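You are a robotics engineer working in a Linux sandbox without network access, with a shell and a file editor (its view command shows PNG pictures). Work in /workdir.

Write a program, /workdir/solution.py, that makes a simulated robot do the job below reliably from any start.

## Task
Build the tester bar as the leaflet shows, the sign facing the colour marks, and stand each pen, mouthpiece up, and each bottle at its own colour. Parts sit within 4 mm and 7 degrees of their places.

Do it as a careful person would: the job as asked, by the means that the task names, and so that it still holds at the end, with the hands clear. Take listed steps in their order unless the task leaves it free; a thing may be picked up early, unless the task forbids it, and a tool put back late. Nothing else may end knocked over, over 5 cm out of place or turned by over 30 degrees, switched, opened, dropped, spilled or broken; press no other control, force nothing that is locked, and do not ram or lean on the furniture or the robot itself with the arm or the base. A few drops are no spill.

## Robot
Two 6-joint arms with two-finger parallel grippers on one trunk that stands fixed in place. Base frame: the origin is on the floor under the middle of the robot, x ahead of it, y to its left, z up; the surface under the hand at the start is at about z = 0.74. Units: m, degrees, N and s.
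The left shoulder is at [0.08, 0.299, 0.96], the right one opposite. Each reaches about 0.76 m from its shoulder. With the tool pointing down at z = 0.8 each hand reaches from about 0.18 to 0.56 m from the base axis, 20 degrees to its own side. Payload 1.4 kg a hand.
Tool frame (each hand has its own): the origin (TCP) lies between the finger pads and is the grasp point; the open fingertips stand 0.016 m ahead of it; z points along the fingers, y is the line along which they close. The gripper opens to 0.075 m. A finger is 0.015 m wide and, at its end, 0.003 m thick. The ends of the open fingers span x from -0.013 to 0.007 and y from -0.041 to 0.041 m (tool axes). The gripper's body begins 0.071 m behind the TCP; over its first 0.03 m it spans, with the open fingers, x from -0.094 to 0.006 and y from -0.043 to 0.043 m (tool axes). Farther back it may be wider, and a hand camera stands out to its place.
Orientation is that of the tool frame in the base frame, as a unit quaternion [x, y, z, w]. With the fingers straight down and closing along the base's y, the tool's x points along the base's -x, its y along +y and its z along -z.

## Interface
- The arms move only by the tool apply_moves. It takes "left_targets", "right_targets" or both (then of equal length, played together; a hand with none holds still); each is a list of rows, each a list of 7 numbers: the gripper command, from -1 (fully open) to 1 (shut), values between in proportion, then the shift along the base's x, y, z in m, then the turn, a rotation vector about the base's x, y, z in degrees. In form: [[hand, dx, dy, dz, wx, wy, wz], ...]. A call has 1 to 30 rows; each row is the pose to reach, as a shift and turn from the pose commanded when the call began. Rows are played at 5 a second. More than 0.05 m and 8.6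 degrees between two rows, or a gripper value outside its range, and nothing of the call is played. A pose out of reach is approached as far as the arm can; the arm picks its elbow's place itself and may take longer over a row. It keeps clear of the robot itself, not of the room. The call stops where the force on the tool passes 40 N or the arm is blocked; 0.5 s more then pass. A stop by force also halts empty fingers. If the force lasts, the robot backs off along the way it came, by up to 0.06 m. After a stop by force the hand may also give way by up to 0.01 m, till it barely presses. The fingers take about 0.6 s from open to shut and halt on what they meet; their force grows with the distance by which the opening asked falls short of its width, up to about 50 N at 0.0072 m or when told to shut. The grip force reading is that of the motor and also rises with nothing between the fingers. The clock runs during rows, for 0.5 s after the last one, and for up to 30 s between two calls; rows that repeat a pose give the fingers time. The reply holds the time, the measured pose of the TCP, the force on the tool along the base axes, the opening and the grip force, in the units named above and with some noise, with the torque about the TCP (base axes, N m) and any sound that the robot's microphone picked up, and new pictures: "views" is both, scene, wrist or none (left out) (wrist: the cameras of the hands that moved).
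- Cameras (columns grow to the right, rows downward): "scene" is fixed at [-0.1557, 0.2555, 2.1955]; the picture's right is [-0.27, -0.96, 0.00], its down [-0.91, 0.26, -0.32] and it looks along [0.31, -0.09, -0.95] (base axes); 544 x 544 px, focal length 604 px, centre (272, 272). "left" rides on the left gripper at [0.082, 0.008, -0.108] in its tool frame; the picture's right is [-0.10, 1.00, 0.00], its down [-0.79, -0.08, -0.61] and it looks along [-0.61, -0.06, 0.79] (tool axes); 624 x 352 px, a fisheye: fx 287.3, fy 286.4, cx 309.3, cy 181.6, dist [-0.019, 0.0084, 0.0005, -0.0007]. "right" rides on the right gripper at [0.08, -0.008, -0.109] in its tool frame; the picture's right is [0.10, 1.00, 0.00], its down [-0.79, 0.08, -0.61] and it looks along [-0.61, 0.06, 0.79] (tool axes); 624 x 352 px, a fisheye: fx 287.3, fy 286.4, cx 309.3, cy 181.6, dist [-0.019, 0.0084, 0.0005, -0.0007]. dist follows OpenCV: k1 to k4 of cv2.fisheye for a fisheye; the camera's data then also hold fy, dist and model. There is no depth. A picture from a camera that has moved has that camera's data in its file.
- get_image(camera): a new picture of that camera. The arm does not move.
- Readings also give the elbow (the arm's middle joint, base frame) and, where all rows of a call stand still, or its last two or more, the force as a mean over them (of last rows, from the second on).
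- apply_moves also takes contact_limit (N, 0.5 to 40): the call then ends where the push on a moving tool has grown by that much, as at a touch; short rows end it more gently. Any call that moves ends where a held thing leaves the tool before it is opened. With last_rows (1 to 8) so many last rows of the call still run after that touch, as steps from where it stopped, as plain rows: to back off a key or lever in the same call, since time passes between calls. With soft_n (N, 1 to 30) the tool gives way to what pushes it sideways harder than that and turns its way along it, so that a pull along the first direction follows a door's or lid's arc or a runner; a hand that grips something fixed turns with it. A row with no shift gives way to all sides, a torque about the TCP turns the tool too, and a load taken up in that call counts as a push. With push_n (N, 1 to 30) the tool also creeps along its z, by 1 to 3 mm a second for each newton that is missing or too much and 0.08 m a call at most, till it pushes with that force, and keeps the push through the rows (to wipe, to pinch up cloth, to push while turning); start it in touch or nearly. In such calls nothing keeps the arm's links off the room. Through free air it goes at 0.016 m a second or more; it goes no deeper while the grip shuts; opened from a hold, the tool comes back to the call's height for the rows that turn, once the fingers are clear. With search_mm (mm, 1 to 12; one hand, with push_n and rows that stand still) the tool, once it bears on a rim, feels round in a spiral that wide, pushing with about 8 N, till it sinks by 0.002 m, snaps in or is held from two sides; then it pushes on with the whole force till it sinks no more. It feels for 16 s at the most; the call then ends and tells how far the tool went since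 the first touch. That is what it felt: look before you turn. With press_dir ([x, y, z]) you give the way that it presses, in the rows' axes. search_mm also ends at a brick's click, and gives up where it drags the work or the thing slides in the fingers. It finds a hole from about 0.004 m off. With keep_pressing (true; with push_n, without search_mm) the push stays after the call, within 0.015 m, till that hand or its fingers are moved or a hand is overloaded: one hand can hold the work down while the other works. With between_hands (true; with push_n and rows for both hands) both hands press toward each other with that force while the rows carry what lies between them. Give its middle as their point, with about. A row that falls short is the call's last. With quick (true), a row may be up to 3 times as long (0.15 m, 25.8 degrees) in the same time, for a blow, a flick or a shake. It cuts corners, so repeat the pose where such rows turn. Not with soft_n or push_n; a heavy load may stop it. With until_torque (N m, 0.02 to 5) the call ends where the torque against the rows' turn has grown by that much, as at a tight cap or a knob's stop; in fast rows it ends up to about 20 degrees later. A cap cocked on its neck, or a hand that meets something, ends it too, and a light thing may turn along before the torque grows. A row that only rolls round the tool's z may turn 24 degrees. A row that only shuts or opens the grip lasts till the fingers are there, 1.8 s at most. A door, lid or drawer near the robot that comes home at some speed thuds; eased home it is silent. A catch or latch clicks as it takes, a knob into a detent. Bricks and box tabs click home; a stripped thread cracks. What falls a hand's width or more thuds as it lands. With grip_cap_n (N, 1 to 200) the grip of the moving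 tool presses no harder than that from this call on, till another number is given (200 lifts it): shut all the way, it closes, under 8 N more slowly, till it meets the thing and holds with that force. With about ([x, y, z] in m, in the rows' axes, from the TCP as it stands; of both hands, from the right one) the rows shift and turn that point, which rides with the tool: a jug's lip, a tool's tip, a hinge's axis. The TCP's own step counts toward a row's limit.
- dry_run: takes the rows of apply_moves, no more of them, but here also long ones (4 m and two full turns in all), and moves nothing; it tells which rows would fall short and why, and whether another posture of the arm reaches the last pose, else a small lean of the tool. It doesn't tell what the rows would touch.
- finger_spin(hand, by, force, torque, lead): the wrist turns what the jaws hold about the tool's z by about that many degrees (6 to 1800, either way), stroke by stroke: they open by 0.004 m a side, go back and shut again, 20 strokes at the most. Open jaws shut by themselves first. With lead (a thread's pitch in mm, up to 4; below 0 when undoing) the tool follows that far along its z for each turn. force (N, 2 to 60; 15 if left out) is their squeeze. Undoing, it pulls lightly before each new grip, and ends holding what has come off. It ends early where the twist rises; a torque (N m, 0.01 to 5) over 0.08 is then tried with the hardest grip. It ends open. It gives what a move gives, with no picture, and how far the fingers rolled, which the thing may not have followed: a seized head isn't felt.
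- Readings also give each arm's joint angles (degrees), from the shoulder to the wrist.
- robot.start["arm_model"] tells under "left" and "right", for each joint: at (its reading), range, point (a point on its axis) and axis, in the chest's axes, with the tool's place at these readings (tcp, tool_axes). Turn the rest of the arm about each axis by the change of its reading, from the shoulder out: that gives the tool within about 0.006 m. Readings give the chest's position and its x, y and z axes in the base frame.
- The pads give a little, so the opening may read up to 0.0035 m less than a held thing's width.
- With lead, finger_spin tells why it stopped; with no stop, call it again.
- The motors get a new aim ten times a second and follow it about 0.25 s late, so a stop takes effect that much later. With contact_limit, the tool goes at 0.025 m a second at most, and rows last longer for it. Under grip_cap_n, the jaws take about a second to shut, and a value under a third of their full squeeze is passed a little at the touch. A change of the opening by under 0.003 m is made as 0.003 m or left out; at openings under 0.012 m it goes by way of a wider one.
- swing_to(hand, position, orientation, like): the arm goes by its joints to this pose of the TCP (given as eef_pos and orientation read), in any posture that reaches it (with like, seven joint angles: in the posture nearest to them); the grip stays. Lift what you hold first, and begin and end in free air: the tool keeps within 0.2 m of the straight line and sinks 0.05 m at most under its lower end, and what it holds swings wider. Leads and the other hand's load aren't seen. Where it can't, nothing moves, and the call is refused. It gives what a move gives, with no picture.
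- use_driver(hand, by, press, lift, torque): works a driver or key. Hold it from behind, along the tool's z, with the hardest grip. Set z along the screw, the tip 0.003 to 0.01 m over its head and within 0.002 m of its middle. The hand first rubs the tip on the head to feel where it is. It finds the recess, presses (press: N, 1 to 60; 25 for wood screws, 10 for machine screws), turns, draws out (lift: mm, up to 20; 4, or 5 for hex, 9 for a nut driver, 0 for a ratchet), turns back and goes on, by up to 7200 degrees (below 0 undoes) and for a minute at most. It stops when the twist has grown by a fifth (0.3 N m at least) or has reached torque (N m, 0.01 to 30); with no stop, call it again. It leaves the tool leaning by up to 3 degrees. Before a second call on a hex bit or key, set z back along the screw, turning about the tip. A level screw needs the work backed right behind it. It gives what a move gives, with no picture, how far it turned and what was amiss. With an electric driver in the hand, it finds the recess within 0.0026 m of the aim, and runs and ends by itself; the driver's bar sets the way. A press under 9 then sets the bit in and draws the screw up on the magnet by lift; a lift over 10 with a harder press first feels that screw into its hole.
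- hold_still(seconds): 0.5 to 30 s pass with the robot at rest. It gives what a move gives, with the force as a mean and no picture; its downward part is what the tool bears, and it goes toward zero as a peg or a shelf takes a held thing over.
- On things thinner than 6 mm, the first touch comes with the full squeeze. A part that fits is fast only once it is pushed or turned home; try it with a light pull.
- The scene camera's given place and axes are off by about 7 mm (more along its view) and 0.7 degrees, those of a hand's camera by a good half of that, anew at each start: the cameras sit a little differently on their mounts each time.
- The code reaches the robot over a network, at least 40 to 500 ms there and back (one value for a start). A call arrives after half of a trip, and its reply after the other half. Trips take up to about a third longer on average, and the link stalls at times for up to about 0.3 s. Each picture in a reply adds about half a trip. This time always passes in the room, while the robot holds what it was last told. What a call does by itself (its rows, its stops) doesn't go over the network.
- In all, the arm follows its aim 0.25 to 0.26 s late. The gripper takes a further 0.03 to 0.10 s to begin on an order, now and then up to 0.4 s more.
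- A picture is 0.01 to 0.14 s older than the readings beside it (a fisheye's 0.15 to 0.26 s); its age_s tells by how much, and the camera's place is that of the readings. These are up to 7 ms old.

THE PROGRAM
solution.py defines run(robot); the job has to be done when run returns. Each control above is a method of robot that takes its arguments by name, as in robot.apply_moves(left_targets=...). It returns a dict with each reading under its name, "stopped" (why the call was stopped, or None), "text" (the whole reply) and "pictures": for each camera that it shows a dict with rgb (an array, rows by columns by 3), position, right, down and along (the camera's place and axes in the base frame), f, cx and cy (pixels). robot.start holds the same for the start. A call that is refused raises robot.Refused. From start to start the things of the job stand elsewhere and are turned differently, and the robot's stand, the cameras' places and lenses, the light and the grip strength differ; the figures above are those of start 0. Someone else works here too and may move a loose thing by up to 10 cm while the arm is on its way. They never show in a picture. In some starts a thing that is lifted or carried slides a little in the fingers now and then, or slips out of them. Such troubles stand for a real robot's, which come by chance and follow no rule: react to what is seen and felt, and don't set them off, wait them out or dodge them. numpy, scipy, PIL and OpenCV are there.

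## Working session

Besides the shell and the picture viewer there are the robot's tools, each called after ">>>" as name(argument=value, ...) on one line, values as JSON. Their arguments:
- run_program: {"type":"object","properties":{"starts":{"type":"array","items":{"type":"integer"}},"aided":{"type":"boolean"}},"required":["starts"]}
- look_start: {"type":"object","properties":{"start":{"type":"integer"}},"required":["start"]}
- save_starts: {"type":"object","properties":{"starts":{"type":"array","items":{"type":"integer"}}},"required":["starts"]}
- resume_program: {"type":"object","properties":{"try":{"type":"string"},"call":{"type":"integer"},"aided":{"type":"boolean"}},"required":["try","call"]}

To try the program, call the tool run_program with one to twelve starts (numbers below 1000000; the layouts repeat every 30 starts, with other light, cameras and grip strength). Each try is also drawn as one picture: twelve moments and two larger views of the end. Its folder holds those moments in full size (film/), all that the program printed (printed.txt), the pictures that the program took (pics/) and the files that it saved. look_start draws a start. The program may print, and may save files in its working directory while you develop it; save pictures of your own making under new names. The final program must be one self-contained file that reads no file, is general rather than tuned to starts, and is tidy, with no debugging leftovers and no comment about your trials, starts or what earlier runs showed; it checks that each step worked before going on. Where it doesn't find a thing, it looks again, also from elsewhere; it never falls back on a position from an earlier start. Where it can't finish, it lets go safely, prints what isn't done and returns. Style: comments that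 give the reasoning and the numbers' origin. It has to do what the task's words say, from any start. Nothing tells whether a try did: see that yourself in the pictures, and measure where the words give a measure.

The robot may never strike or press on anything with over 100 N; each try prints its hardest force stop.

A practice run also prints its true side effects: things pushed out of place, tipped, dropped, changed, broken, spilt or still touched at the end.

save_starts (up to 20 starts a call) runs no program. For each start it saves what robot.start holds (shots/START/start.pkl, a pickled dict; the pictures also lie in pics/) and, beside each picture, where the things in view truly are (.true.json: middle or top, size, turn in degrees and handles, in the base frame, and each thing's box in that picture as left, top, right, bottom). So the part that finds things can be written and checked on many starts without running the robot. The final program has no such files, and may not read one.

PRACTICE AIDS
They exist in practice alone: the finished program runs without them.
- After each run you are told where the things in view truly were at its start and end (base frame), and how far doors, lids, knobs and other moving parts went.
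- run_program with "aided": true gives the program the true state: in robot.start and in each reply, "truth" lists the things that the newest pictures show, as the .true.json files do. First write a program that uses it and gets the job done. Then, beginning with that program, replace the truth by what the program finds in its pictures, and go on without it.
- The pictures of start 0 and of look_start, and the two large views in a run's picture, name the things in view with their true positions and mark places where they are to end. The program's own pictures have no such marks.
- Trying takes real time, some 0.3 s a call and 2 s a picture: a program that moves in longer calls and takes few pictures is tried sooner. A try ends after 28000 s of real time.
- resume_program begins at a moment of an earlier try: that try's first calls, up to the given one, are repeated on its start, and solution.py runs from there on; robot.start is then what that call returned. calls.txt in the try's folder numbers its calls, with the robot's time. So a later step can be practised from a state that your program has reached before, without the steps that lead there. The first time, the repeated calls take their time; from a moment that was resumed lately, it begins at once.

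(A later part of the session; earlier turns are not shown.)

```bash
cd /workdir; cat src/30_vision.py
```

```text
# ---------------------------------------------------------------- pictures

def sample(image, pixels):
    """Bilinear look-up of any number of pixel positions."""
    points = pixels.reshape(-1, 2).astype(np.float32)
    grid = np.vstack([points, np.zeros((1024 - len(points) % 1024, 2), np.float32)]).reshape(-1, 1024, 2)
    values = cv2.remap(image, grid, None, cv2.INTER_LINEAR).reshape(-1, *image.shape[2:])
    return values[:len(points)].reshape(*pixels.shape[:-1], *image.shape[2:])


def tones(rgb):
    """Log brightness and two log colour ratios: gain and cast only add a constant to each.

    Shade changes brightness far more than hue, so the ratios count for more."""
    mix = np.array([[0.3, 0.3, 0.3], [1.4, -1.4, 0.0], [0.5, 0.5, -1.0]], np.float32)
    return np.log(np.asarray(rgb, np.float32) + 15) @ mix.T


class Picture:
    """One picture, with its lens and the node of the camera that took it."""

    def __init__(self, data, camera):
        self.camera, self.rgb = camera, np.asarray(data["rgb"])
        self.focal = np.array([data["f"], data.get("fy", data["f"])])
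        self.middle, self.dist = np.array([data["cx"], data["cy"]]), data.get("dist")
        self.smooth = cv2.GaussianBlur(self.rgb.astype(np.float32), (0, 0), 0.7)  # takes the grain off
        self.usable = np.zeros(self.rgb.shape[:2], np.float32)
        self.usable[3:-3, 3:-3] = 1
        if self.dist is not None:  # the fisheye's image circle ends some 305 px from its middle
            rows, columns = np.indices(self.usable.shape)
            self.usable[np.hypot(columns - self.middle[0], rows - self.middle[1]) > 1.03 * self.focal[0]] = 0

    def stretch(self, angle):
        return 1 + angle ** 2 * np.polyval(self.dist[::-1], angle ** 2)

    def project(self, points):
        """Pixels of points that are given in the camera's frame."""
        if self.dist is None:
            return points[..., :2] / np.maximum(points[..., 2:], MM) * self.focal + self.middle
        across = np.hypot(points[..., 0], points[..., 1]) + 1e-12
        angle = np.arctan2(across, points[..., 2])
        return points[..., :2] * (angle * self.stretch(angle) / across)[..., None] * self.focal + self.middle

    def pixels(self, points):
        return self.project(apply(inverse(self.camera.world), points))

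    def rays(self, pixels):
        """Directions of the pixels' rays in the base frame."""
        xy = (pixels - self.middle) / self.focal
        rays = unit(np.c_[xy, np.ones(len(xy))])
        if self.dist is not None:
            angle = radius = np.linalg.norm(xy, axis=1)
            for _ in range(4):
                angle = radius / self.stretch(angle)
            rays = np.c_[unit(xy) * np.sin(angle)[:, None], np.cos(angle)]
        return rays @ self.camera.world[:3, :3].T


def camera_pose(data):
    u, _, v = np.linalg.svd(np.array([data["right"], data["down"], data["along"]]).T)
    return pose(u @ v, data["position"])


# ---------------------------------------------------------------- what the program believes

def frame_twists(T):
    """Shifts along and turns about a frame's axes, as columns of velocity at the origin and spin."""
    x, y, z = T[:3, 3]
    twists = np.zeros((6, 6))
    twists[:3, :3] = twists[3:, 3:] = T[:3, :3]
    twists[:3, 3:] = np.array([[0, -z, y], [z, 0, -x], [-y, x, 0]]) @ T[:3, :3]
    return twists


class Node:
    """A frame that hangs on a parent frame, with or without a shape."""

    def __init__(self, name, parent=None, local=np.eye(4), solids=()):
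        self.name, self.parent, self.local, self.solids = name, parent, local, list(solids)
        self.slots = None  # where its six unknowns sit in the filter, if it has any
        self.colour, self.lost = None, False
        if solids:
            self.corners = np.vstack([s.corners for s in solids])
            self.centre = (self.corners.min(0) + self.corners.max(0)) / 2
            self.radius = np.linalg.norm(self.corners - self.centre, axis=1).max()
            self.samples = np.vstack([s.samples for s in solids])
            self.hull = Solid(self.corners / MM, None, edges=False)

    @property
    def world(self):
        return self.local if self.parent is None else self.parent.world @ self.local

    def skin(self):
        return skin([self.hull], 9)

    def lineage(self):
        return [self] + (self.parent.lineage() if self.parent else [])

    def twists(self):
        """How each unknown moves the frame."""
        return frame_twists(self.world)

    def get(self):
        return self.local

    def put(self, saved, step):
        self.local = saved if step is None else saved @ nudge(step)

    def paint(self, name, role=0):
        self.colour = name
        for solid in self.solids:
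            if solid.role == role:
                solid.colour = COLOURS[name]


class Joints(Node):
    """The tool's frame: the joints' readings plus an unknown lasting offset and an unknown play."""

    def __init__(self, side):
        self.side, self.readings, self.errors = side, np.zeros(6), np.zeros(12)
        super().__init__(side + " tool")

    @property
    def offsets(self):
        return (self.errors[:6] + self.errors[6:]) / DEG

    @property
    def angles(self):
        return self.readings + self.offsets

    def read(self, readings):
        self.readings = readings
        self.local = forward(self.side, self.angles)

    def twists(self):
        return np.tile(joint_twists(self.side, self.angles), 2)

    def get(self):
        return self.errors

    def put(self, saved, step):
        self.errors = saved if step is None else saved + step
        self.read(self.readings)


def spread(mm, degrees):
    return np.r_[np.broadcast_to(mm, 3) * MM, np.broadcast_to(degrees, 3) * DEG]


def cast(bodies, origin, rays):
    """For each ray the distance, the body's index (or -1) and the shaded colour of its first hit."""
    depth, owner = np.full(len(rays), np.inf), np.full(len(rays), -1)
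    colour = np.tile(np.array(TABLE, float), (len(rays), 1))

    def through(directions, centre, radius):
        return directions @ centre >= np.sqrt(max(centre @ centre - radius ** 2, 0)) - 1e9 * (centre @ centre < radius ** 2)

    for index, body in enumerate(bodies):
        T = body.world
        near = np.flatnonzero(through(rays, apply(T, body.centre) - origin, body.radius))
        start, directions = apply(inverse(T), origin), rays[near] @ T[:3, :3]
        for solid in body.solids if len(near) else ():
            inside = through(directions, solid.centre - start, solid.radius)
            slope = directions[inside] @ solid.normals.T + 1e-12
            crossing = (solid.offsets - solid.normals @ start) / slope
            entries = np.where(slope < 0, crossing, -np.inf)
            entry, which = entries.max(1), near[inside]
            hit = (entry > 0) & (entry < np.where(slope > 0, crossing, np.inf).min(1)) & (entry < depth[which])
            upward = solid.normals[entries[hit].argmax(1)] @ T[2, :3]
            depth[which[hit]], owner[which[hit]] = entry[hit], index
            colour[which[hit]] = np.outer(0.8 + 0.2 * upward, solid.colour)  # the light comes from above
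            if solid.glossy:  # Schlick's rule for the share that a smooth face mirrors
                mirrored = (1 + slope[hit, entries[hit].argmax(1), None]) ** 5
                colour[which[hit]] += mirrored * (TABLE - colour[which[hit]])
    return depth, owner, colour


class Edges:
    """The points of the bodies' edges that a picture should show, and the contrast to expect there."""

    def __init__(self, picture, bodies, wanted):
        eye, parts = picture.camera.world[:3, 3], []
        for index, body in enumerate(bodies):
            if body not in wanted or not len(body.samples):
                continue
            T = body.world
            point, step, one, other = body.samples.transpose(1, 0, 2)
            toward = unit(apply(inverse(T), eye) - point)
            facing = np.sort([np.sum(one * toward, 1), np.sum(other * toward, 1)], 0)
            # Outlines and sharp creases count, but not the far edge of a face so aslant that it mirrors the room.
            keep = np.where(np.sum(one * other, 1) < 0.5, facing[1] > 0.2, (facing[0] <= 0) & (facing[1] > 0))
            pixel = picture.pixels(apply(T, point))
            along = picture.pixels(apply(T, point + step)) - pixel
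            # Thin them out evenly to one in 4 px, as nearer ones would tell the same.
            keep &= np.arange(len(point)) * 0.618034 % 1 < np.linalg.norm(along, axis=1) / 4
            keep &= sample(picture.usable, pixel) > 0.99
            parts.append(np.c_[np.full(keep.sum(), index), point[keep], apply(T, point[keep]), pixel[keep], unit(along[keep])])
        data = np.vstack([np.zeros((0, 11))] + parts)
        pixel, along = data[:, 7:9], data[:, 9:11]
        across = along[:, ::-1] * [-1, 1]
        # Rays on the edge and to both sides of it tell whether it is hidden and what borders it.
        rays = picture.rays(np.vstack([pixel + k * across for k in (0, -1.3, 1.3, -4, 4)]))
        depth, owner, colour = (a.reshape(5, len(data), *a.shape[1:]) for a in cast(bodies, eye, rays))
        distance = np.linalg.norm(data[:, 4:7] - eye, axis=1)
        contrast = colour[2] - colour[1]
        keep = (depth[0] > distance - 0.7 * MM) & (np.linalg.norm(contrast, axis=1) > 22)
        keep &= ~((owner[1:] != data[:, 0]) & (depth[1:] < distance - 12 * MM)).any(0)  # too near a nearer outline
        self.bodies, self.owner, self.points = bodies, data[keep, 0].astype(int), data[keep, 1:4]
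        self.along, self.across, self.contrast = along[keep], across[keep], unit(contrast[keep])

    def world(self):
        poses = np.array([body.world for body in self.bodies])[self.owner]
        return np.einsum("nij,nj->ni", poses[:, :3, :3], self.points) + poses[:, :3, 3]

    def measure(self, picture, reach):
        """Where the picture shows each point's edge, up to reach px across it, and whether it does."""
        pixel = picture.pixels(self.world())
        steps = np.arange(-reach - 1, reach + 1.01, 0.5)
        line = pixel[:, None] + steps[:, None] * self.across[:, None]
        profile = sum(sample(picture.smooth, line + k * self.along[:, None]) for k in (-1, 0, 1)) / 3
        slope = profile[:, 2:] - profile[:, :-2]
        strength = np.linalg.norm(slope, axis=2)
        fitting = np.einsum("nsc,nc->ns", slope, self.contrast) > 0.1 * strength
        # Grain makes slopes of up to about 3 levels a pixel; beyond 20, more is no surer.
        middle = strength[:, 1:-1]
        peaks = (middle >= strength[:, 2:]) & (middle > strength[:, :-2]) & (middle > 3.5) & fitting[:, 1:-1]
        merit = peaks * np.minimum(middle, 20) * np.exp(-(steps[2:-2] / reach) ** 2)
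        best, rows = merit.argmax(1), np.arange(len(pixel))
        before, at, after = (strength[rows, best + k] for k in range(3))
        offset = steps[best + 2] + 0.25 * (before - after) / np.minimum(before - 2 * at + after, -1e-6)
        return pixel + offset[:, None] * self.across, merit.max(1) > 0


class Template:
    """How some bodies and a rim round them should look in a picture: points with their tones."""

    def __init__(self, picture, family, others=(), rays=350):
        eye = picture.camera.world[:3, 3]
        corners = np.vstack([apply(body.world, body.corners) for body in family])
        pixels = picture.pixels(corners)
        low, high = np.clip([pixels.min(0), pixels.max(0)], -60, np.add(picture.usable.shape[::-1], 60))
        area = min(ConvexHull(pixels, qhull_options="QJ").volume, np.prod(high - low))
        self.step = step = max(0.8, np.sqrt(area / rays))
        grid = np.stack(np.meshgrid(*[np.arange(a - 4 * step, b + 4 * step, step) for a, b in zip(low, high)]), -1)
        directions = picture.rays(grid.reshape(-1, 2))
        depth, owner, colour = cast([*family, *others], eye, directions)
        own = (owner >= 0) & (owner < len(family))
        keep = cv2.dilate(own.reshape(grid.shape[:2]).astype(np.uint8), np.ones((7, 7))).ravel() > 0
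        depth = np.where(own, depth, np.median(depth[own]) if own.any() else 1)
        self.picture, self.points = picture, (eye + directions * depth[:, None])[keep]
        self.tones = cv2.GaussianBlur(tones(colour).reshape(*grid.shape[:2], 3), (0, 0), 0.6).reshape(-1, 3)[keep]

    def scores(self, image, usable, shifts, spins=None):
        """For each small move of the bodies, the share of their contrast that the picture bears out."""
        if not len(self.points):
            return np.zeros(len(shifts))
        view = inverse(self.picture.camera.world)
        points = apply(view, self.points).astype(np.float32)
        if spins is not None:
            middle = points.mean(0)
            turns = Rotation.from_rotvec(spins @ view[:3, :3].T).as_matrix().astype(np.float32)
            points = (points - middle) @ turns.transpose(0, 2, 1) + middle
        where = self.picture.project(points + (shifts @ view[:3, :3].T).astype(np.float32)[:, None])
        seen, weight = sample(image, where), sample(usable, where)
        total = weight.sum(1) + 1e-6
        weighted = seen * weight[..., None]
        seen_mean, own_mean = weighted.sum(1) / total[:, None], weight @ self.tones / total[:, None]
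        both = weighted.reshape(len(seen), -1) @ self.tones.ravel() / total - np.sum(seen_mean * own_mean, 1)
        seen_power = np.einsum("mnc,mnc->m", weighted, seen) / total - np.sum(seen_mean ** 2, 1)
        own_power = weight @ np.sum(self.tones ** 2, 1) / total - np.sum(own_mean ** 2, 1)
        in_view = np.minimum(1, weight.mean(1) / 0.5)  # half of the thing is enough to know it by
        return 2 * both / (seen_power + own_power + 1e-3) * in_view


def uncovered(picture, bodies):
    """Mask of the usable pixels that none of these bodies covers."""
    height, width = picture.usable.shape
    pixels = np.stack(np.meshgrid(np.arange(1.5, width, 4), np.arange(1.5, height, 4)), -1)
    _, owner, _ = cast(bodies, picture.camera.world[:3, 3], picture.rays(pixels.reshape(-1, 2)))
    free = (owner < 0).astype(np.float32).reshape(pixels.shape[:2])
    return picture.usable * cv2.resize(free, (width, height), interpolation=cv2.INTER_NEAREST)


def tint(picture, bodies, body, role):
    """How many pixels show a body's coloured patches, and their median tones."""
    patches = [solid for solid in body.solids if solid.role == role]
    corners = picture.pixels(apply(body.world, np.vstack([solid.corners for solid in patches])))
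    pixels = np.stack(np.meshgrid(*np.linspace(corners.min(0), corners.max(0), 24).T), -1).reshape(-1, 2)
    colour = patches[0].colour
    for solid in patches:
        solid.colour = (0, 0, 0)  # black marks the patch's pixels in the rendering
    shown = ~cast(bodies, picture.camera.world[:3, 3], picture.rays(pixels))[2].any(1)
    for solid in patches:
        solid.colour = colour
    shown &= sample(picture.usable, pixels) > 0.99
    area = shown.mean() * np.ptp(corners, axis=0).prod()
    return area, np.median(tones(sample(picture.smooth, pixels[shown])), 0) if shown.any() else None


def name_colours(tints):
    """The colours' names for five tints; as each occurs once, their common cast can be taken off."""
    known = tones(list(COLOURS.values()))
    cost = np.linalg.norm((tints - np.mean(tints, 0))[:, None] - (known - known.mean(0)), axis=2)
    return [list(COLOURS)[k] for k in linear_sum_assignment(cost ** 2)[1]]


SHOWN = 0.55  # a thing in its place shows 0.7 or more of its edges; by chance some 0.3 are met


class Belief:
    """All frames with one joint covariance: an iterated Kalman filter fed by edges in pictures.

    The same picture thus places the things and calibrates the arm and the camera's mount."""

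    def __init__(self):
        self.nodes, self.covariance = [], np.zeros((0, 0))
        self.random = np.random.default_rng(0)

    def add(self, node, sigma=None):
        self.nodes.append(node)
        if sigma is not None:
            node.slots = len(self.covariance) + np.arange(len(sigma))
            self.covariance = np.pad(self.covariance, (0, len(sigma)))
            self.forget(node.slots, sigma)
        return node

    def forget(self, slots, sigma):
        self.covariance[slots, :] = self.covariance[:, slots] = 0
        self.covariance[slots, slots] = np.square(sigma)

    def loosen(self, node, sigma, frame=None):
        """Allow for an unseen move of a node, along its own axes or those of another frame."""
        moves = np.linalg.solve(node.twists(), frame_twists(node.world if frame is None else frame)) * sigma
        self.covariance[np.ix_(node.slots, node.slots)] += moves @ moves.T

    def hang(self, node, parent, world, sigma):
        """Put a node at a new place, on a new parent."""
        node.parent, node.local = parent, inverse(parent.world) @ world
        self.forget(node.slots, sigma)

    def fade(self, slots, keep, sigma):
        """Let some unknowns become independent of their past, in part."""
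        self.covariance[slots, :] *= keep[:, None]
        self.covariance[:, slots] *= keep
        self.covariance[slots, slots] += (1 - keep ** 2) * sigma ** 2

    def twists(self, node, other):
        """How the unknowns move one node as seen from another."""
        H = np.zeros((6, len(self.covariance)))
        for sign, frames in ((1, node.lineage()), (-1, other.lineage())):
            for frame in frames:
                if frame.slots is not None:
                    H[:, frame.slots] += sign * frame.twists()
        return H

    def bodies(self):
        """The things whose places are known, and the hands."""
        return [node for node in self.nodes if node.solids and not any(n.lost for n in node.lineage())]

    def family(self, root):
        """A thing and all that hangs on it."""
        return [root] + [node for node in self.nodes if node.solids and root in node.lineage()[1:] and not node.lost]

    def save(self):
        return {node: node.get() for node in self.nodes if node.slots is not None}

    def restore(self, saved, step=None):
        for node, value in saved.items():
            node.put(value, None if step is None else step[node.slots])

    def jacobian(self, picture, edges):
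        """The edge points' pixels, and how the unknowns move them across their edges."""
        points = edges.world()
        pixel = picture.pixels(points)
        gradient = np.stack([np.sum((picture.pixels(points + 1e-5 * e) - pixel) * edges.across, 1) / 1e-5
                             for e in np.eye(3)], 1)
        wrench = np.c_[gradient, np.cross(points, gradient)]
        J = np.zeros((len(points), len(self.covariance)))
        for index in np.unique(edges.owner):
            own = edges.owner == index
            J[own] = wrench[own] @ self.twists(edges.bodies[index], picture.camera)
        return pixel, J

    def fit(self, picture, wanted, step=None):
        """Try fitting bodies to a picture's edges, beginning with a step of the unknowns.

        Returns the share of edges that the picture shows (of each body, and of all under None),
        and the step and covariance that accept would take."""
        bodies, saved = self.bodies(), self.save()
        step, covariance = np.zeros(len(self.covariance)) if step is None else step, self.covariance
        self.restore(saved, step)
        shares, marks = dict.fromkeys([None, *wanted], 0.0), {}
        for reaches in ((5, 3), (2,), (1.5,)):
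            edges = Edges(picture, bodies, wanted)
            if len(edges.owner) < 12:
                break
            for reach in reaches:
                targets, found = edges.measure(picture, reach)
                for _ in range(2):
                    # Neighbouring points share their errors, so each counts as if it were 1 px unsure,
                    # and misses of more than a third of the reach count for little.
                    pixel, J = self.jacobian(picture, edges)
                    miss = np.sum((targets - pixel) * edges.across, 1)
                    weight = found / (1 + (3 * miss / reach) ** 2)
                    information = J.T @ (J * weight[:, None])
                    covariance = np.linalg.solve(np.eye(len(step)) + self.covariance @ information, self.covariance)
                    step = covariance @ (J.T @ (weight * (miss + J @ step)))
                    self.restore(saved, step)
            close = found & (np.abs(np.sum((targets - picture.pixels(edges.world())) * edges.across, 1)) < 1)
            for body in wanted:
                marks[body] = close[edges.owner == bodies.index(body)]
                shares[body] = marks[body].mean() if len(marks[body]) >= 12 else np.nan
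            shares[None] = np.concatenate(list(marks.values())).mean()
            wanted = [body for body in wanted if shares[body] >= SHOWN - 0.15]  # misfits are not to pull any more
            if not wanted:
                break
        self.restore(saved)
        return shares, step, (covariance + covariance.T) / 2

    def accept(self, step, covariance):
        self.restore(self.save(), step)
        self.covariance = covariance

    def align(self, picture, root, hands):
        """The step of the unknowns, within their uncertainty, that best lines a thing up with a picture.

        Edges are only found within 5 px; this cross-entropy search over tones closes larger gaps."""
        family = self.family(root)
        others = [body for body in self.bodies() if body not in family + hands]
        template = Template(picture, family, others, 600)
        if not len(template.points):
            return None
        usable = uncovered(picture, [body for body in hands if body not in family])
        middle = template.points.mean(0)
        H = frame_twists(shift(*-middle)) @ self.twists(root, picture.camera)
        variance, axes = np.linalg.eigh(H @ self.covariance @ H.T)
        sigma = np.sqrt(np.maximum(variance, 1e-12))
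        mean, scatter, image = np.zeros(6), 2 * np.eye(6), tones(picture.smooth)
        per_metre = picture.focal[0] / np.linalg.norm(middle - picture.camera.world[:3, 3])
        for count in (800, 300, 200, 200, 150, 150, 150):
            draws = self.random.multivariate_normal(mean, scatter, count)
            moves = (draws * sigma) @ axes.T
            blur = np.clip(0.2 * per_metre * moves[:, :3].std(0).max(), 0.5 * template.step, 2 * template.step)
            scores = template.scores(cv2.GaussianBlur(image, (0, 0), blur), usable, moves[:, :3], moves[:, 3:])
            best = draws[np.argsort(0.002 * np.sum(draws ** 2, 1) - scores)[:20]]
            mean, scatter = best[:10].mean(0), 0.9 * np.cov(best.T) + 0.15 * scatter
        return self.covariance @ H.T @ axes @ (mean / sigma)

    def search(self, picture, root, middle, reach, yaws, count=1):
        """The places within reach of middle where the picture looks most like a thing on the table.

        Returns (score, pose) pairs, best first."""
        kept, family = root.local, self.family(root)
        start = flat(*root.world[:2, 3], 0, root.world[2, 3])
        size = np.ptp(np.vstack([apply(inverse(root.world) @ body.world, body.corners) for body in family]), axis=0)
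        distance = np.linalg.norm(np.r_[middle, TABLE_Z] - picture.camera.world[:3, 3])
        pixel = distance / picture.focal[0]
        grid = np.clip(np.sort(size)[1] / 7, 1.3 * pixel, 12 * MM)
        rays = 330 if root.name == "leaflet" else 120  # its print has the more detail
        others = [body for body in self.bodies() if body not in family]
        usable = uncovered(picture, others)
        # A template holds as long as the line of sight changes by no more than some 7 degrees.
        counts = np.ceil(np.array(reach) / (0.12 * distance)).astype(int)
        half = reach / counts
        tiles = itertools.product(*[m + h * np.arange(1 - n, n, 2) for m, h, n in zip(middle, half, counts)])

        def scan(image, centre, yaw, half, grid, rays):
            world = shift(*centre - start[:2, 3]) @ start @ turn("z", yaw)
            root.local = inverse(root.parent.world) @ world
            moves = np.array([(x, y, 0) for x in np.arange(-half[0], half[0] + grid / 2, grid)
                              for y in np.arange(-half[1], half[1] + grid / 2, grid)])
            scores = Template(picture, family, rays=rays).scores(image, usable, moves)
            feet = apply(world, root.centre) * (1, 1, 0) + (0, 0, TABLE_Z + 6 * MM) + moves
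            for body in others:  # two things cannot stand on one spot
                if body.parent is root.parent:
                    scores[body.hull.distance(apply(inverse(body.world), feet)) < 6 * MM] = 0
            return scores.max(), shift(*moves[scores.argmax()]) @ world, yaw

        fine = tones(picture.smooth)
        coarse = cv2.GaussianBlur(fine, (0, 0), 0.4 * grid / pixel)
        found = [scan(coarse, np.array(tile), yaw, half, grid, rays) for tile in tiles for yaw in yaws]
        turns = np.linspace(-0.5, 0.5, 5) * (yaws[1] - yaws[0]) if len(yaws) > 1 else [0]
        results = [max((scan(fine, world[:2, 3], yaw + k, (grid, grid), grid / 4, 3.3 * rays) for k in turns),
                       key=lambda result: result[0])[:2]
                   for _, world, yaw in sorted(found, key=lambda result: -result[0])[:count + 4]]
        root.local = kept
        return sorted(results, key=lambda result: -result[0])[:count]
```

```bash
cd /workdir; cat src/35_bench.py src/40_arm.py src/45_rig.py
```

```text
# ---------------------------------------------------------------- the things on the table

MATCH = 0.45  # a thing's template scores 0.55 or more on the thing, and below 0.4 on the rest of the room


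def on_table(mm, degrees):
    """Uncertainty of a thing that stands on the table."""
    return spread((mm, mm, 0.1), (0.03, 0.03, degrees))


def label(part):
    return f"{part.colour} {part.name}" if part.colour else part.name


class Bench(Belief):
    """The job's things. Those that stand on the table are roots; the parts hang on their stands."""

    def __init__(self):
        super().__init__()
        # The scene camera's error (7 mm, and 0.7 degrees over 1.4 m) shifts all that it sees alike.
        # So the camera and the things hang on one frame, and a closer look at one corrects them all.
        self.table = self.add(Node("table", None, shift(0.4, 0.1, TABLE_Z)), spread((20, 20, 0.5), (0, 0, 1)))
        self.roots = []
        self.leaflet = self.root("leaflet", leaflet_shape())
        self.base = self.root("base", base_shape(), BASE_HEIGHT)
        # The stands' holes are 12 mm deep or more and leave the parts a play of some 2 degrees.
        stand = self.root("panel block", block_shape(120, 76, 18))
        self.panels = [self.part("side panel", stand, (x, 0, 6), panel_shape(), spread((0.5, 0.5, 0.1), (0.2, 1.2, 0.3)))
                       for x in (-30, 30)]
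        stand = self.root("shelf rest", rest_shape())
        self.shelf = self.part("shelf", stand, (0, 0, 14), shelf_shape(), on_table(1.5, 1))
        stand = self.root("sign block", block_shape(120, 50, 18))
        self.sign = self.part("sign", stand, (0, 0, 6), sign_shape(), spread((1, 0.5, 0.1), (2, 0.1, 0.3)))
        stand = self.root("pen block", block_shape(220, 48, 27))
        self.pens = [self.part("pen", stand, (45 * k, 0, 6), pen_shape(), spread((0.5, 0.5, 0.1), (1, 1, 0)))
                     for k in range(-2, 3)]
        # Brown comes last, as the search for it would also take the red bottle if that were still unclaimed.
        self.bottles = [self.root("bottle", bottle_shape(colour)) for colour in reversed(COLOURS.values())]
        for bottle, name in zip(self.bottles, reversed(COLOURS)):
            bottle.colour = name

    def root(self, name, solids, height=0.0):
        node = self.add(Node(name, self.table, turn("z", -90) @ shift(z=height * MM), solids), on_table(0, 0))
        node.lost = True
        self.roots.append(node)
        return node

    def part(self, name, stand, place, solids, sigma):
        return self.add(Node(name, stand, shift(*np.array(place) * MM), solids), sigma)

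    def stand(self, root, world, mm, degrees):
        self.hang(root, self.table, world, on_table(mm, 0 if root.name == "bottle" else degrees))
        root.lost = False

    def standing(self):
        return [root for root in self.roots if root.parent is self.table and not root.lost]

    def sweep(self, picture, middle, reach, turned):
        """Search a picture for the lost things, the large ones first, as they hide false matches.

        The stands are sought facing the robot, or turned by up to so many degrees. Returns the things placed."""
        lost = [root for root in self.roots if root.lost]
        for root in lost:
            most = {"base": 180, "bottle": 0}.get(root.name, turned)
            score, world = self.search(picture, root, middle, reach, np.arange(-most, most + 1, 12) - 90)[0]
            DEBUG(root.colour or root.name, round(float(score), 2), end='; ')
            if score > MATCH or root is self.leaflet:  # this only counts as an obstacle, so its best match will do
                self.stand(root, world, 5, 2.5)
        return [root for root in lost if not root.lost and root is not self.leaflet]

    def measure_table(self, picture):
        """Take the table's extent as the hull of the things on it and of the even colour round them."""
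        feet = np.vstack([apply(root.world, root.corners) for root in self.standing()])
        grid = np.stack(np.meshgrid(np.arange(0.1, 0.62, 0.01), np.arange(-0.6, 0.8, 0.01), [TABLE_Z]), -1)[:, :, 0]
        self.edges = ConvexHull(feet[:, :2]).equations
        among, seen = self.over_table(grid[..., :2]) > 0, tones(sample(picture.smooth, picture.pixels(grid)))
        alike = (np.abs(seen - np.median(seen[among], 0)) < (0.4, 0.07, 0.07)).all(-1)
        _, patches = cv2.connectedComponents(cv2.morphologyEx(alike.astype(np.uint8), cv2.MORPH_OPEN, np.ones((3, 3))))
        top = np.isin(patches, patches[among]) & (patches > 0)
        self.edges = ConvexHull(np.vstack([feet, grid[top]])[:, :2]).equations

    def over_table(self, points):
        """How far points lie inside the table's edge."""
        return -(points @ self.edges[:, :2].T + self.edges[:, 2]).max(-1)


# ---------------------------------------------------------------- one arm

# Both were measured: the first by pressing on the table, the second in steps of 0.1 degrees.
STIFFNESS = np.array([80, 80, 80, 10, 10, 10]) * DEG  # N m per degree
FRICTION = np.array([0.15, 0.72, 0.5, 0.35, 0.25, 0.27])  # degrees by which a moving joint trails its aim
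OFFSET, PLAY = 1.5 * DEG, 0.15 * DEG  # of each joint against its reading: lasting, and from posture to posture
FULL_OPENING = 0.075

# Spheres round the links: the joint's index, the middle in its frame, the radius.
LINKS = ([(1, (0, 0, z), 0.05) for z in (0.09, 0.18, 0.264)]
         + [(2, (x, 0, 0.06), 0.045) for x in (0.0, 0.06, 0.12, 0.18, 0.245)]
         + [(3, (x, 0, z), 0.038) for x, z in ((0, -0.04), (0.07, -0.074))]
         + [(6, (x, 0, z), 0.018) for x, z in ((0.01, -0.115), (0.035, -0.115), (0.06, -0.115), (0.082, -0.113))])
PALM_SKIN, FINGER_SKIN = skin(palm_shape(), 14), skin(finger_shape(1), 7)


class Arm:
    """Moves one arm to true poses, in spite of the offsets, sag and friction of its joints."""

    def __init__(self, rig, side):
        self.rig, self.side, bench, start = rig, side, rig.bench, rig.robot.start
        self.joints = bench.add(Joints(side), np.repeat([OFFSET, PLAY], 6))
        self.palm = bench.add(Node("palm", self.joints, solids=palm_shape()))
        self.fingers = {sign: bench.add(Node("finger", self.palm, solids=finger_shape(sign))) for sign in (-1, 1)}
        self.held = self.plan = None
        self.read(start)
        mount = inverse(self.tool) @ camera_pose(start["pictures"][side])
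        self.camera = bench.add(Node("camera", self.joints, mount), spread(4, 0.5))
        self.aim, self.grip = self.joints.readings, FULL_OPENING
        self.sag = np.zeros(6)

    @property
    def tool(self):
        return self.joints.world

    @property
    def load(self):
        """Points on the held part, in the tool's frame."""
        return self.held and apply(self.held.local, self.held.skin)

    def read(self, reply):
        # The angles come rounded to 0.1 degrees; the tool's position tells some of the lost digits.
        q = np.delete(reply[self.side + "_joint angles"], 2)
        position = forward(self.side, q)[:3, 3]
        J = tool_jacobian(self.side, q, position)[:3] * DEG
        q += J.T @ np.linalg.solve(J @ J.T + (0.1 * MM / 0.03) ** 2 * np.eye(3), reply[self.side + "_eef_pos"] - position)
        keep = np.exp(-np.abs(q - self.joints.readings) / 6)  # the play is another after some degrees
        self.rig.bench.fade(self.joints.slots[6:], keep, PLAY)
        self.joints.errors = self.joints.errors * np.r_[np.ones(6), keep]
        self.joints.read(q)
        self.width = reply[self.side + "_grip_width"]
        for sign, finger in self.fingers.items():
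            finger.local = shift(y=sign * self.width / 2)

    def solve(self, T):
        return solve_joints(self.side, T)

    def spheres(self, q, opening, load=None):
        """Middles and radii that cover the arm in a posture, with the points of a load."""
        frames = link_frames(self.side, q)
        finger = FINGER_SKIN + [0, opening / 2, 0]
        points = np.vstack([PALM_SKIN, finger, finger * [1, -1, 1]] + ([] if load is None else [load]))
        return (np.vstack([[apply(frames[k], middle) for k, middle, _ in LINKS], apply(frames[6], points)]),
                np.r_[[radius for _, _, radius in LINKS], np.zeros(len(points))])

    def send(self, aims, pace=1.0, rest=1, **options):
        """Play a line of joint aims."""
        poses = []
        for a, b in zip([self.aim, *aims], aims):
            # At full pace a row is half as long as the longest allowed.
            distance, angle = apart(forward(self.side, a), forward(self.side, b))
            rows = int(max(distance / 0.025, angle / 5, np.abs(b - a).max() / 5) / pace) + 1
            poses += [a + (b - a) * (k + 1) / rows for k in range(rows)]
        poses += [poses[-1]] * rest
        for chunk in np.array_split(poses, (len(poses) + 29) // 30):
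            origin = forward(self.side, self.aim)
            rows = [[1 - 2 * self.grip / FULL_OPENING, *(T[:3, 3] - origin[:3, 3]), *rotation_vector(T @ inverse(origin)) / DEG]
                    for T in (forward(self.side, q) for q in chunk)]
            reply = self.rig.call("apply_moves", **{self.side + "_targets": np.array(rows).tolist()}, **options)
            self.aim = chunk[-1]
            if reply["stopped"] or "hand out of reach" in reply["text"]:
                self.renew_aim()
                raise Trouble(f"the {self.side} arm stopped: {reply['stopped'] or 'a row fell short'}")

    def renew_aim(self):
        """Rows count from the last command, which is unknown after a stop; a swing to the present pose renews it."""
        self.aim = self.joints.readings + self.sag
        T = forward(self.side, self.aim)
        self.rig.call("swing_to", hand=self.side, position=T[:3, 3].tolist(), like=np.insert(self.aim, 2, 0).tolist(),
                      orientation=Rotation.from_matrix(T[:3, :3]).as_quat().tolist())

    def follow(self, postures, pace=1.0):
        """Go through true postures in free air. Each joint's aim leads by its sag and its friction."""
        aims, aim, at = [], self.aim, self.joints.readings
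        for posture in postures:
            wanted = posture - self.joints.offsets
            moves = np.abs(wanted - at) > 0.05
            aim = np.where(moves, wanted + self.sag + np.sign(wanted - at) * FRICTION, aim)
            at = np.where(moves, wanted, at)
            aims.append(aim)
        self.send(aims, pace)
        self.sag += 0.35 * np.clip(at - self.joints.readings, -0.8, 0.8)  # a part only, as joints stick and slip

    def line(self, T, pace=0.4):
        """Take the tool straight to a pose."""
        distance, angle = apart(self.tool, T)
        steps = int(max(distance / 0.012, angle / 4)) + 1
        postures = self.solve(np.array([blend(self.tool, T, (k + 1) / steps) for k in range(steps)]))
        if joint_room(postures[-1]) < -4:
            raise Trouble("a pose is out of reach")
        self.follow(postures, pace)

    def creep(self, points, goals):
        """Bring points of the tool a short way to their goals by the stiff joints, which make the smaller jumps."""
        q, here = self.joints.angles, apply(self.tool, points)
        weights = np.array([1, 1, 1, 0, 0, 1 if np.ptp(points, axis=0).max() > 0.03 else 0])
        J = np.vstack([tool_jacobian(self.side, q, point)[:3] for point in here]) * DEG * weights
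        self.follow([q + np.linalg.solve(J.T @ J + (0.2 * MM) ** 2 * np.eye(6), J.T @ (goals - here).ravel())], 0.25)

    def settle(self, T, points=np.zeros((1, 3)), tolerance=1.5 * MM):
        """Go to a pose and bring points of the tool as near to their places as the sticking joints allow."""
        for tries in range(6):
            distance, angle = apart(self.tool, T)
            if distance > 10 * MM and tries >= 2:
                self.relax()
                raise Trouble(f"something holds the {self.side} hand back")
            if distance > 8 * MM or angle > 1:
                self.line(T)
            elif np.linalg.norm((apply(T, points) - apply(self.tool, points)) * (1, 1, 0.6), axis=1).max() > tolerance:
                self.creep(points, apply(T, points))
            else:
                break

    def press(self, T, point, force, pace=0.25):
        """Go toward a pose, at which a point of the tool is to press down with a force.

        The wrist is eight times softer than the arm, so each joint's aim leads by its own share."""
        q = self.solve(T)
        lead = -force * tool_jacobian(self.side, q, apply(T, point))[2] / STIFFNESS
        self.send([q - self.joints.offsets + self.sag + lead + FRICTION * np.tanh((q - self.joints.angles + lead / 2) / 0.2)], pace)

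    def relax(self):
        """Stop pressing on whatever the hand touches."""
        self.send([self.joints.readings + self.sag])

        self.grip = opening
        self.send([self.aim], rest=0)


# ---------------------------------------------------------------- the robot as a whole

BODY = [box((-400, 160), span(0, 470), (600, 895), DARK), box((-400, 60), span(0, 90), (600, 1800), DARK)]  # plate, mast
ROOMY = 25 * MM  # clearance on the way: twice what the arm strays from its line
SURE = 0.72  # with so many of its edges shown, a thing is not sought elsewhere
GAZE = 23  # the camera sees best just past the fingertips, on a line that leans so far from the tool's z


class Rig:
    """Both arms, their cameras and what they have seen."""

    def __init__(self, robot):
        self.robot, self.bench = robot, Bench()
        self.arms = [Arm(self, side) for side in SIDES]
        self.hands = [body for arm in self.arms for body in self.bench.family(arm.palm)]
        table = self.bench.table
        self.overhead = Node("camera", table, inverse(table.world) @ camera_pose(robot.start["pictures"]["scene"]))

    def call(self, name, **arguments):
        try:
            reply = getattr(self.robot, name)(**arguments)
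        except self.robot.Refused as refusal:
            raise Trouble(f"the robot refused a move: {refusal}") from refusal
        for arm in self.arms:
            arm.read(reply)
        return reply

    def other(self, arm):
        return self.arms[1 - self.arms.index(arm)]

    # ------------------------------------------------------------ room to move

    def obstacles(self, ignore=()):
        """The things on the table, each as its middle, its radius, its inverse pose and its hull."""
        return [(apply(body.world, body.centre), body.radius, inverse(body.world), body.hull)
                for body in self.bench.bodies() if self.bench.table in body.lineage() and body not in ignore]

    def clearance(self, arm, q, opening, obstacles, load=None, floor=TABLE_Z):
        """Distance, up to 60 mm, of an arm in a posture from the obstacles, the robot's body and the table."""
        points, radii = arm.spheres(q, opening, load)
        least = min([0.06, (points[:, 2] - radii).min() - floor]
                    + [(solid.distance(points[1:]) - radii[1:]).min() - 8 * MM for solid in BODY])
        for centre, radius, view, hull in obstacles:
            near = np.sum((points - centre) ** 2, 1) < (radius + least + radii) ** 2
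            if near.any():
                least = min(least, (hull.distance(apply(view, points[near])) - radii[near]).min())
        return least

    def gap(self, arm, q, other_q):
        """Distance between one arm in a posture and the other arm in its own, less what the robot itself keeps."""
        (a, ra), (b, rb) = (one.spheres(posture, one.grip, one.load) for one, posture in ((arm, q), (self.other(arm), other_q)))
        some_a, some_b = ((r > 0) | (np.arange(len(r)) % 8 == 0) for r in (ra, rb))
        return (cdist(a[some_a], b[some_b]) - ra[some_a, None] - rb[some_b]).min() - 32 * MM

    def route(self, arm, goal):
        """The first of ever higher ways to a posture that is roomy, else the roomiest: (clearance, postures)."""
        def raised(q, height, radius):
            T = forward(arm.side, q)
            out = np.r_[T[:2, 3] - shoulder(arm.side)[:2], 0]
            T[:3, 3] += [0, 0, max(height - T[2, 3], 0)] - out * max(1 - radius / np.linalg.norm(out), 0)
            return np.clip(arm.solve(T), JOINT_MIN + 4, JOINT_MAX - 4)

        def room(q):
            return np.array([self.clearance(arm, q, arm.grip, obstacles, arm.load), self.gap(arm, q, other)])

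        start, obstacles, other = arm.joints.angles, self.obstacles(), self.other(arm).joints.angles
        ends, ways = [(forward(arm.side, q)[:3, 3], room(q)) for q in (start, goal)], []
        for lift in (None, (0.88, 0.6), (0.93, 0.55), (0.98, 0.5), (0.98, 0.4), (1.03, 0.42), (1.08, 0.35), (1.05, 0.27)):
            way = [start, goal] if lift is None else [start, raised(start, *lift), raised(goal, *lift), goal]
            spare = 1.0
            for a, b in zip(way, way[1:]):
                for q in np.linspace(a, b, int(np.abs((b - a) * [1, 1, 1, 0.6, 0.6, 0.3]).sum() / 3.5) + 2)[1:]:
                    # Near its ends a way cannot have much more room than the ends have.
                    here = forward(arm.side, q)[:3, 3]
                    need = np.min([0.8 * end - 2 * MM + 0.15 * np.linalg.norm(here - at) for at, end in ends], 0)
                    spare = min(spare, *room(q) - np.minimum(need, ROOMY))
            ways.append((spare, way[1:]))
            if spare >= 0:
                break
        return max(ways, key=lambda way: way[0])

    def travel(self, arm, goal):
        """Go to a posture on a clear way; the other arm makes room if it has to."""
        spare, way = self.route(arm, goal)
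        other = self.other(arm)
        if spare < 0 or self.gap(arm, goal, other.joints.angles) < 2 * ROOMY:
            self.park(other)
            spare, way = self.route(arm, goal)
        if spare < -0.5 * ROOMY:
            raise Trouble(f"the {arm.side} arm finds no clear way")
        arm.follow(way)

    def park(self, arm, outward=15):
        """Draw an arm in, above all things, and turn it outward."""
        yaw = SIDES[arm.side] * outward
        goal = arm.solve(hand(apply(flat(*shoulder(arm.side)[:2], yaw), (0.24, 0, 1.02)), yaw, 10))
        if np.abs(goal - arm.joints.angles).max() > 5:
            arm.follow(self.route(arm, goal)[1])

    def in_sight(self, eye, target, middles, radii):
        """Whether the line from a camera to a point passes some spheres by, but for its last 4 cm."""
        line = target - eye
        along = np.clip((middles - eye) @ unit(line), 0, np.linalg.norm(line) - 0.04)
        return (np.linalg.norm(middles - eye - np.outer(along, unit(line)), axis=1) - radii).min() > 6 * MM

    def viewpoints(self, arm, target, distance, toward, busy=()):
        """Postures from which the hand's camera sees a point, best first.

        Best is at that distance and along one of those headings. The other arm may be in any busy posture."""
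        own, options = heading(arm.side, target), []
        for yaw, down, far in itertools.product(own + np.arange(-90, 91, 15), (25, 38, 50, 65), (1, 1.2, 1.5, 2)):
            T = hand((0, 0, 0), yaw, 90 - down - GAZE)
            eye = apply(flat(*target[:2], yaw, target[2]) @ turn("y", down), (-far * distance, 0, 0))
            T[:3, 3] = eye - apply(T, arm.camera.local[:3, 3])
            q = arm.solve(T)
            aside = np.abs(wrap(yaw - np.array(toward))).min()
            options.append((strain(q) + 2.5 * (far - 1) + (aside / 35) ** 2 + ((down - 48) / 25) ** 2, q, eye))
        obstacles, other = self.obstacles(), self.other(arm)
        things = [body for body in self.bench.bodies() if self.bench.table in body.lineage()]
        screens = [other.spheres(posture, other.width) for posture in busy[1:3]]
        for cost, q, eye in sorted(options, key=lambda option: option[0]):
            if (cost < np.inf and self.clearance(arm, q, arm.grip, obstacles, arm.load) > 1.5 * ROOMY
                    and all(self.gap(arm, q, posture) > ROOMY for posture in busy)
                    and cast(things, eye, unit(target - eye)[None])[0][0] > np.linalg.norm(target - eye) - 0.025
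                    and all(self.in_sight(eye, target, *screen) for screen in screens + [[a[:8] for a in arm.spheres(q, 0)]])):
                yield q

    # ------------------------------------------------------------ seeing

    def picture(self, arm=None):
        """A new picture of a hand's camera or, with no arm, of the scene camera."""
        name = arm.side if arm else "scene"
        return Picture(self.robot.get_image(camera=name)["pictures"][name], arm.camera if arm else self.overhead)

    def locate(self, picture, root, slack=None, frame=None, gain=0.04):
        """Fit a thing, with all that hangs on it, to a picture. Returns the share of its edges that it shows.

        It is tried where it is believed to be, and moved within some slack if that gains enough edges."""
        bench = self.bench
        family = bench.family(root)
        best = bench.fit(picture, family)
        if best[0][None] < 0.94 - gain:
            tight = bench.covariance.copy()
            if slack is not None:
                bench.loosen(root, slack, frame)
            step = bench.align(picture, root, self.hands)
            moved = best if step is None else bench.fit(picture, family, step)
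            if gain > 0.05: DEBUG('   jump?', label(root), round(best[0][None], 2), round(moved[0][None], 2), ((moved[1] - best[1])[root.slots] / spread(1, 1)).round().astype(int))
            best = moved if moved[0][None] > best[0][None] + gain else best
            bench.covariance = tight
        if best[0][None] >= SHOWN:
            bench.accept(*best[1:])
        self.shares = best[0]
        return best[0][None]

    def calibrate(self, arm, picture):
        """Tell how a camera sits from the fingers in its picture. Returns whether both fingers were made out.

        A fit can lock on to one finger alone, so it is begun from all over the camera's range of error."""
        bench, fits = self.bench, []
        for offset in itertools.product((-4, 0, 4), (-4, 0, 4), (-10, -5, 0, 5, 10)):
            step = np.zeros(len(bench.covariance))
            step[arm.camera.slots[:3]] = np.array(offset) * MM
            fits.append(bench.fit(picture, list(arm.fingers.values()), step))
        self.shares, *best = max(fits, key=lambda fit: fit[0][None])
        found = all(self.shares[finger] >= SHOWN for finger in arm.fingers.values())
        if found:
            bench.accept(*best)
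        return found

    def in_view(self, picture, root):
        """Whether a picture should show enough of a thing's edges to place it by."""
        return len(Edges(picture, self.bench.bodies(), self.bench.family(root)).owner) >= 30

    def edge_on(self, picture, part):
        """Whether a picture shows a plate within 20 degrees of edge-on, which tells little of where it is."""
        size = np.ptp(part.corners, axis=0)
        toward = unit(apply(inverse(part.world), picture.camera.world[:3, 3]) - part.centre)
        return size.min() < 8 * MM and abs(toward[size.argmin()]) < 0.35

    def find(self, picture, root):
        """Place a thing that stands on the table, even if someone has moved it. Returns whether that worked."""
        bench, round_ = self.bench, root.name == "bottle"
        bench.loosen(root, on_table(0.5, 0 if round_ else 0.2))
        for part in bench.family(root)[1:]:  # parts rattle in their holes
            bench.loosen(part, spread((0.2, 0.2, 0.05), (0.2, 0.2, 0.05)))
        share = self.locate(picture, root, on_table(8, 0 if round_ else 4))
        if share >= SURE:
            return True
        saved, covariance = bench.save(), bench.covariance.copy()
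        yaws = yaw_of(root.world) + (np.zeros(1) if round_ else np.arange(-48, 49, 12))
        for score, world in bench.search(picture, root, root.world[:2, 3], (0.115, 0.115), yaws, 2):
            bench.stand(root, world, 5, 2.5)
            if score > MATCH and self.locate(picture, root) > max(share + 0.08, SHOWN):
                return True
            bench.restore(saved)
            bench.covariance = covariance.copy()
        return share >= SHOWN

    def look_at(self, root, arm, picture=None, aside=0):
        """Place a thing with a hand's camera: from where it is and, failing that, from elsewhere."""
        if picture and self.find(picture, root):
            return picture
        family = self.bench.family(root)
        target = np.mean([apply(body.world, body.centre) for body in family], 0)
        for turn_ in (0, 40, -40):
            for q in itertools.islice(self.viewpoints(arm, target, 0.27, heading(arm.side, target) + aside + turn_), 1):
                self.travel(arm, q)
                picture = self.picture(arm)
                if self.find(picture, root):
                    return picture
        root.lost = True
        raise Trouble(f"the {root.name} is not where it was")
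```

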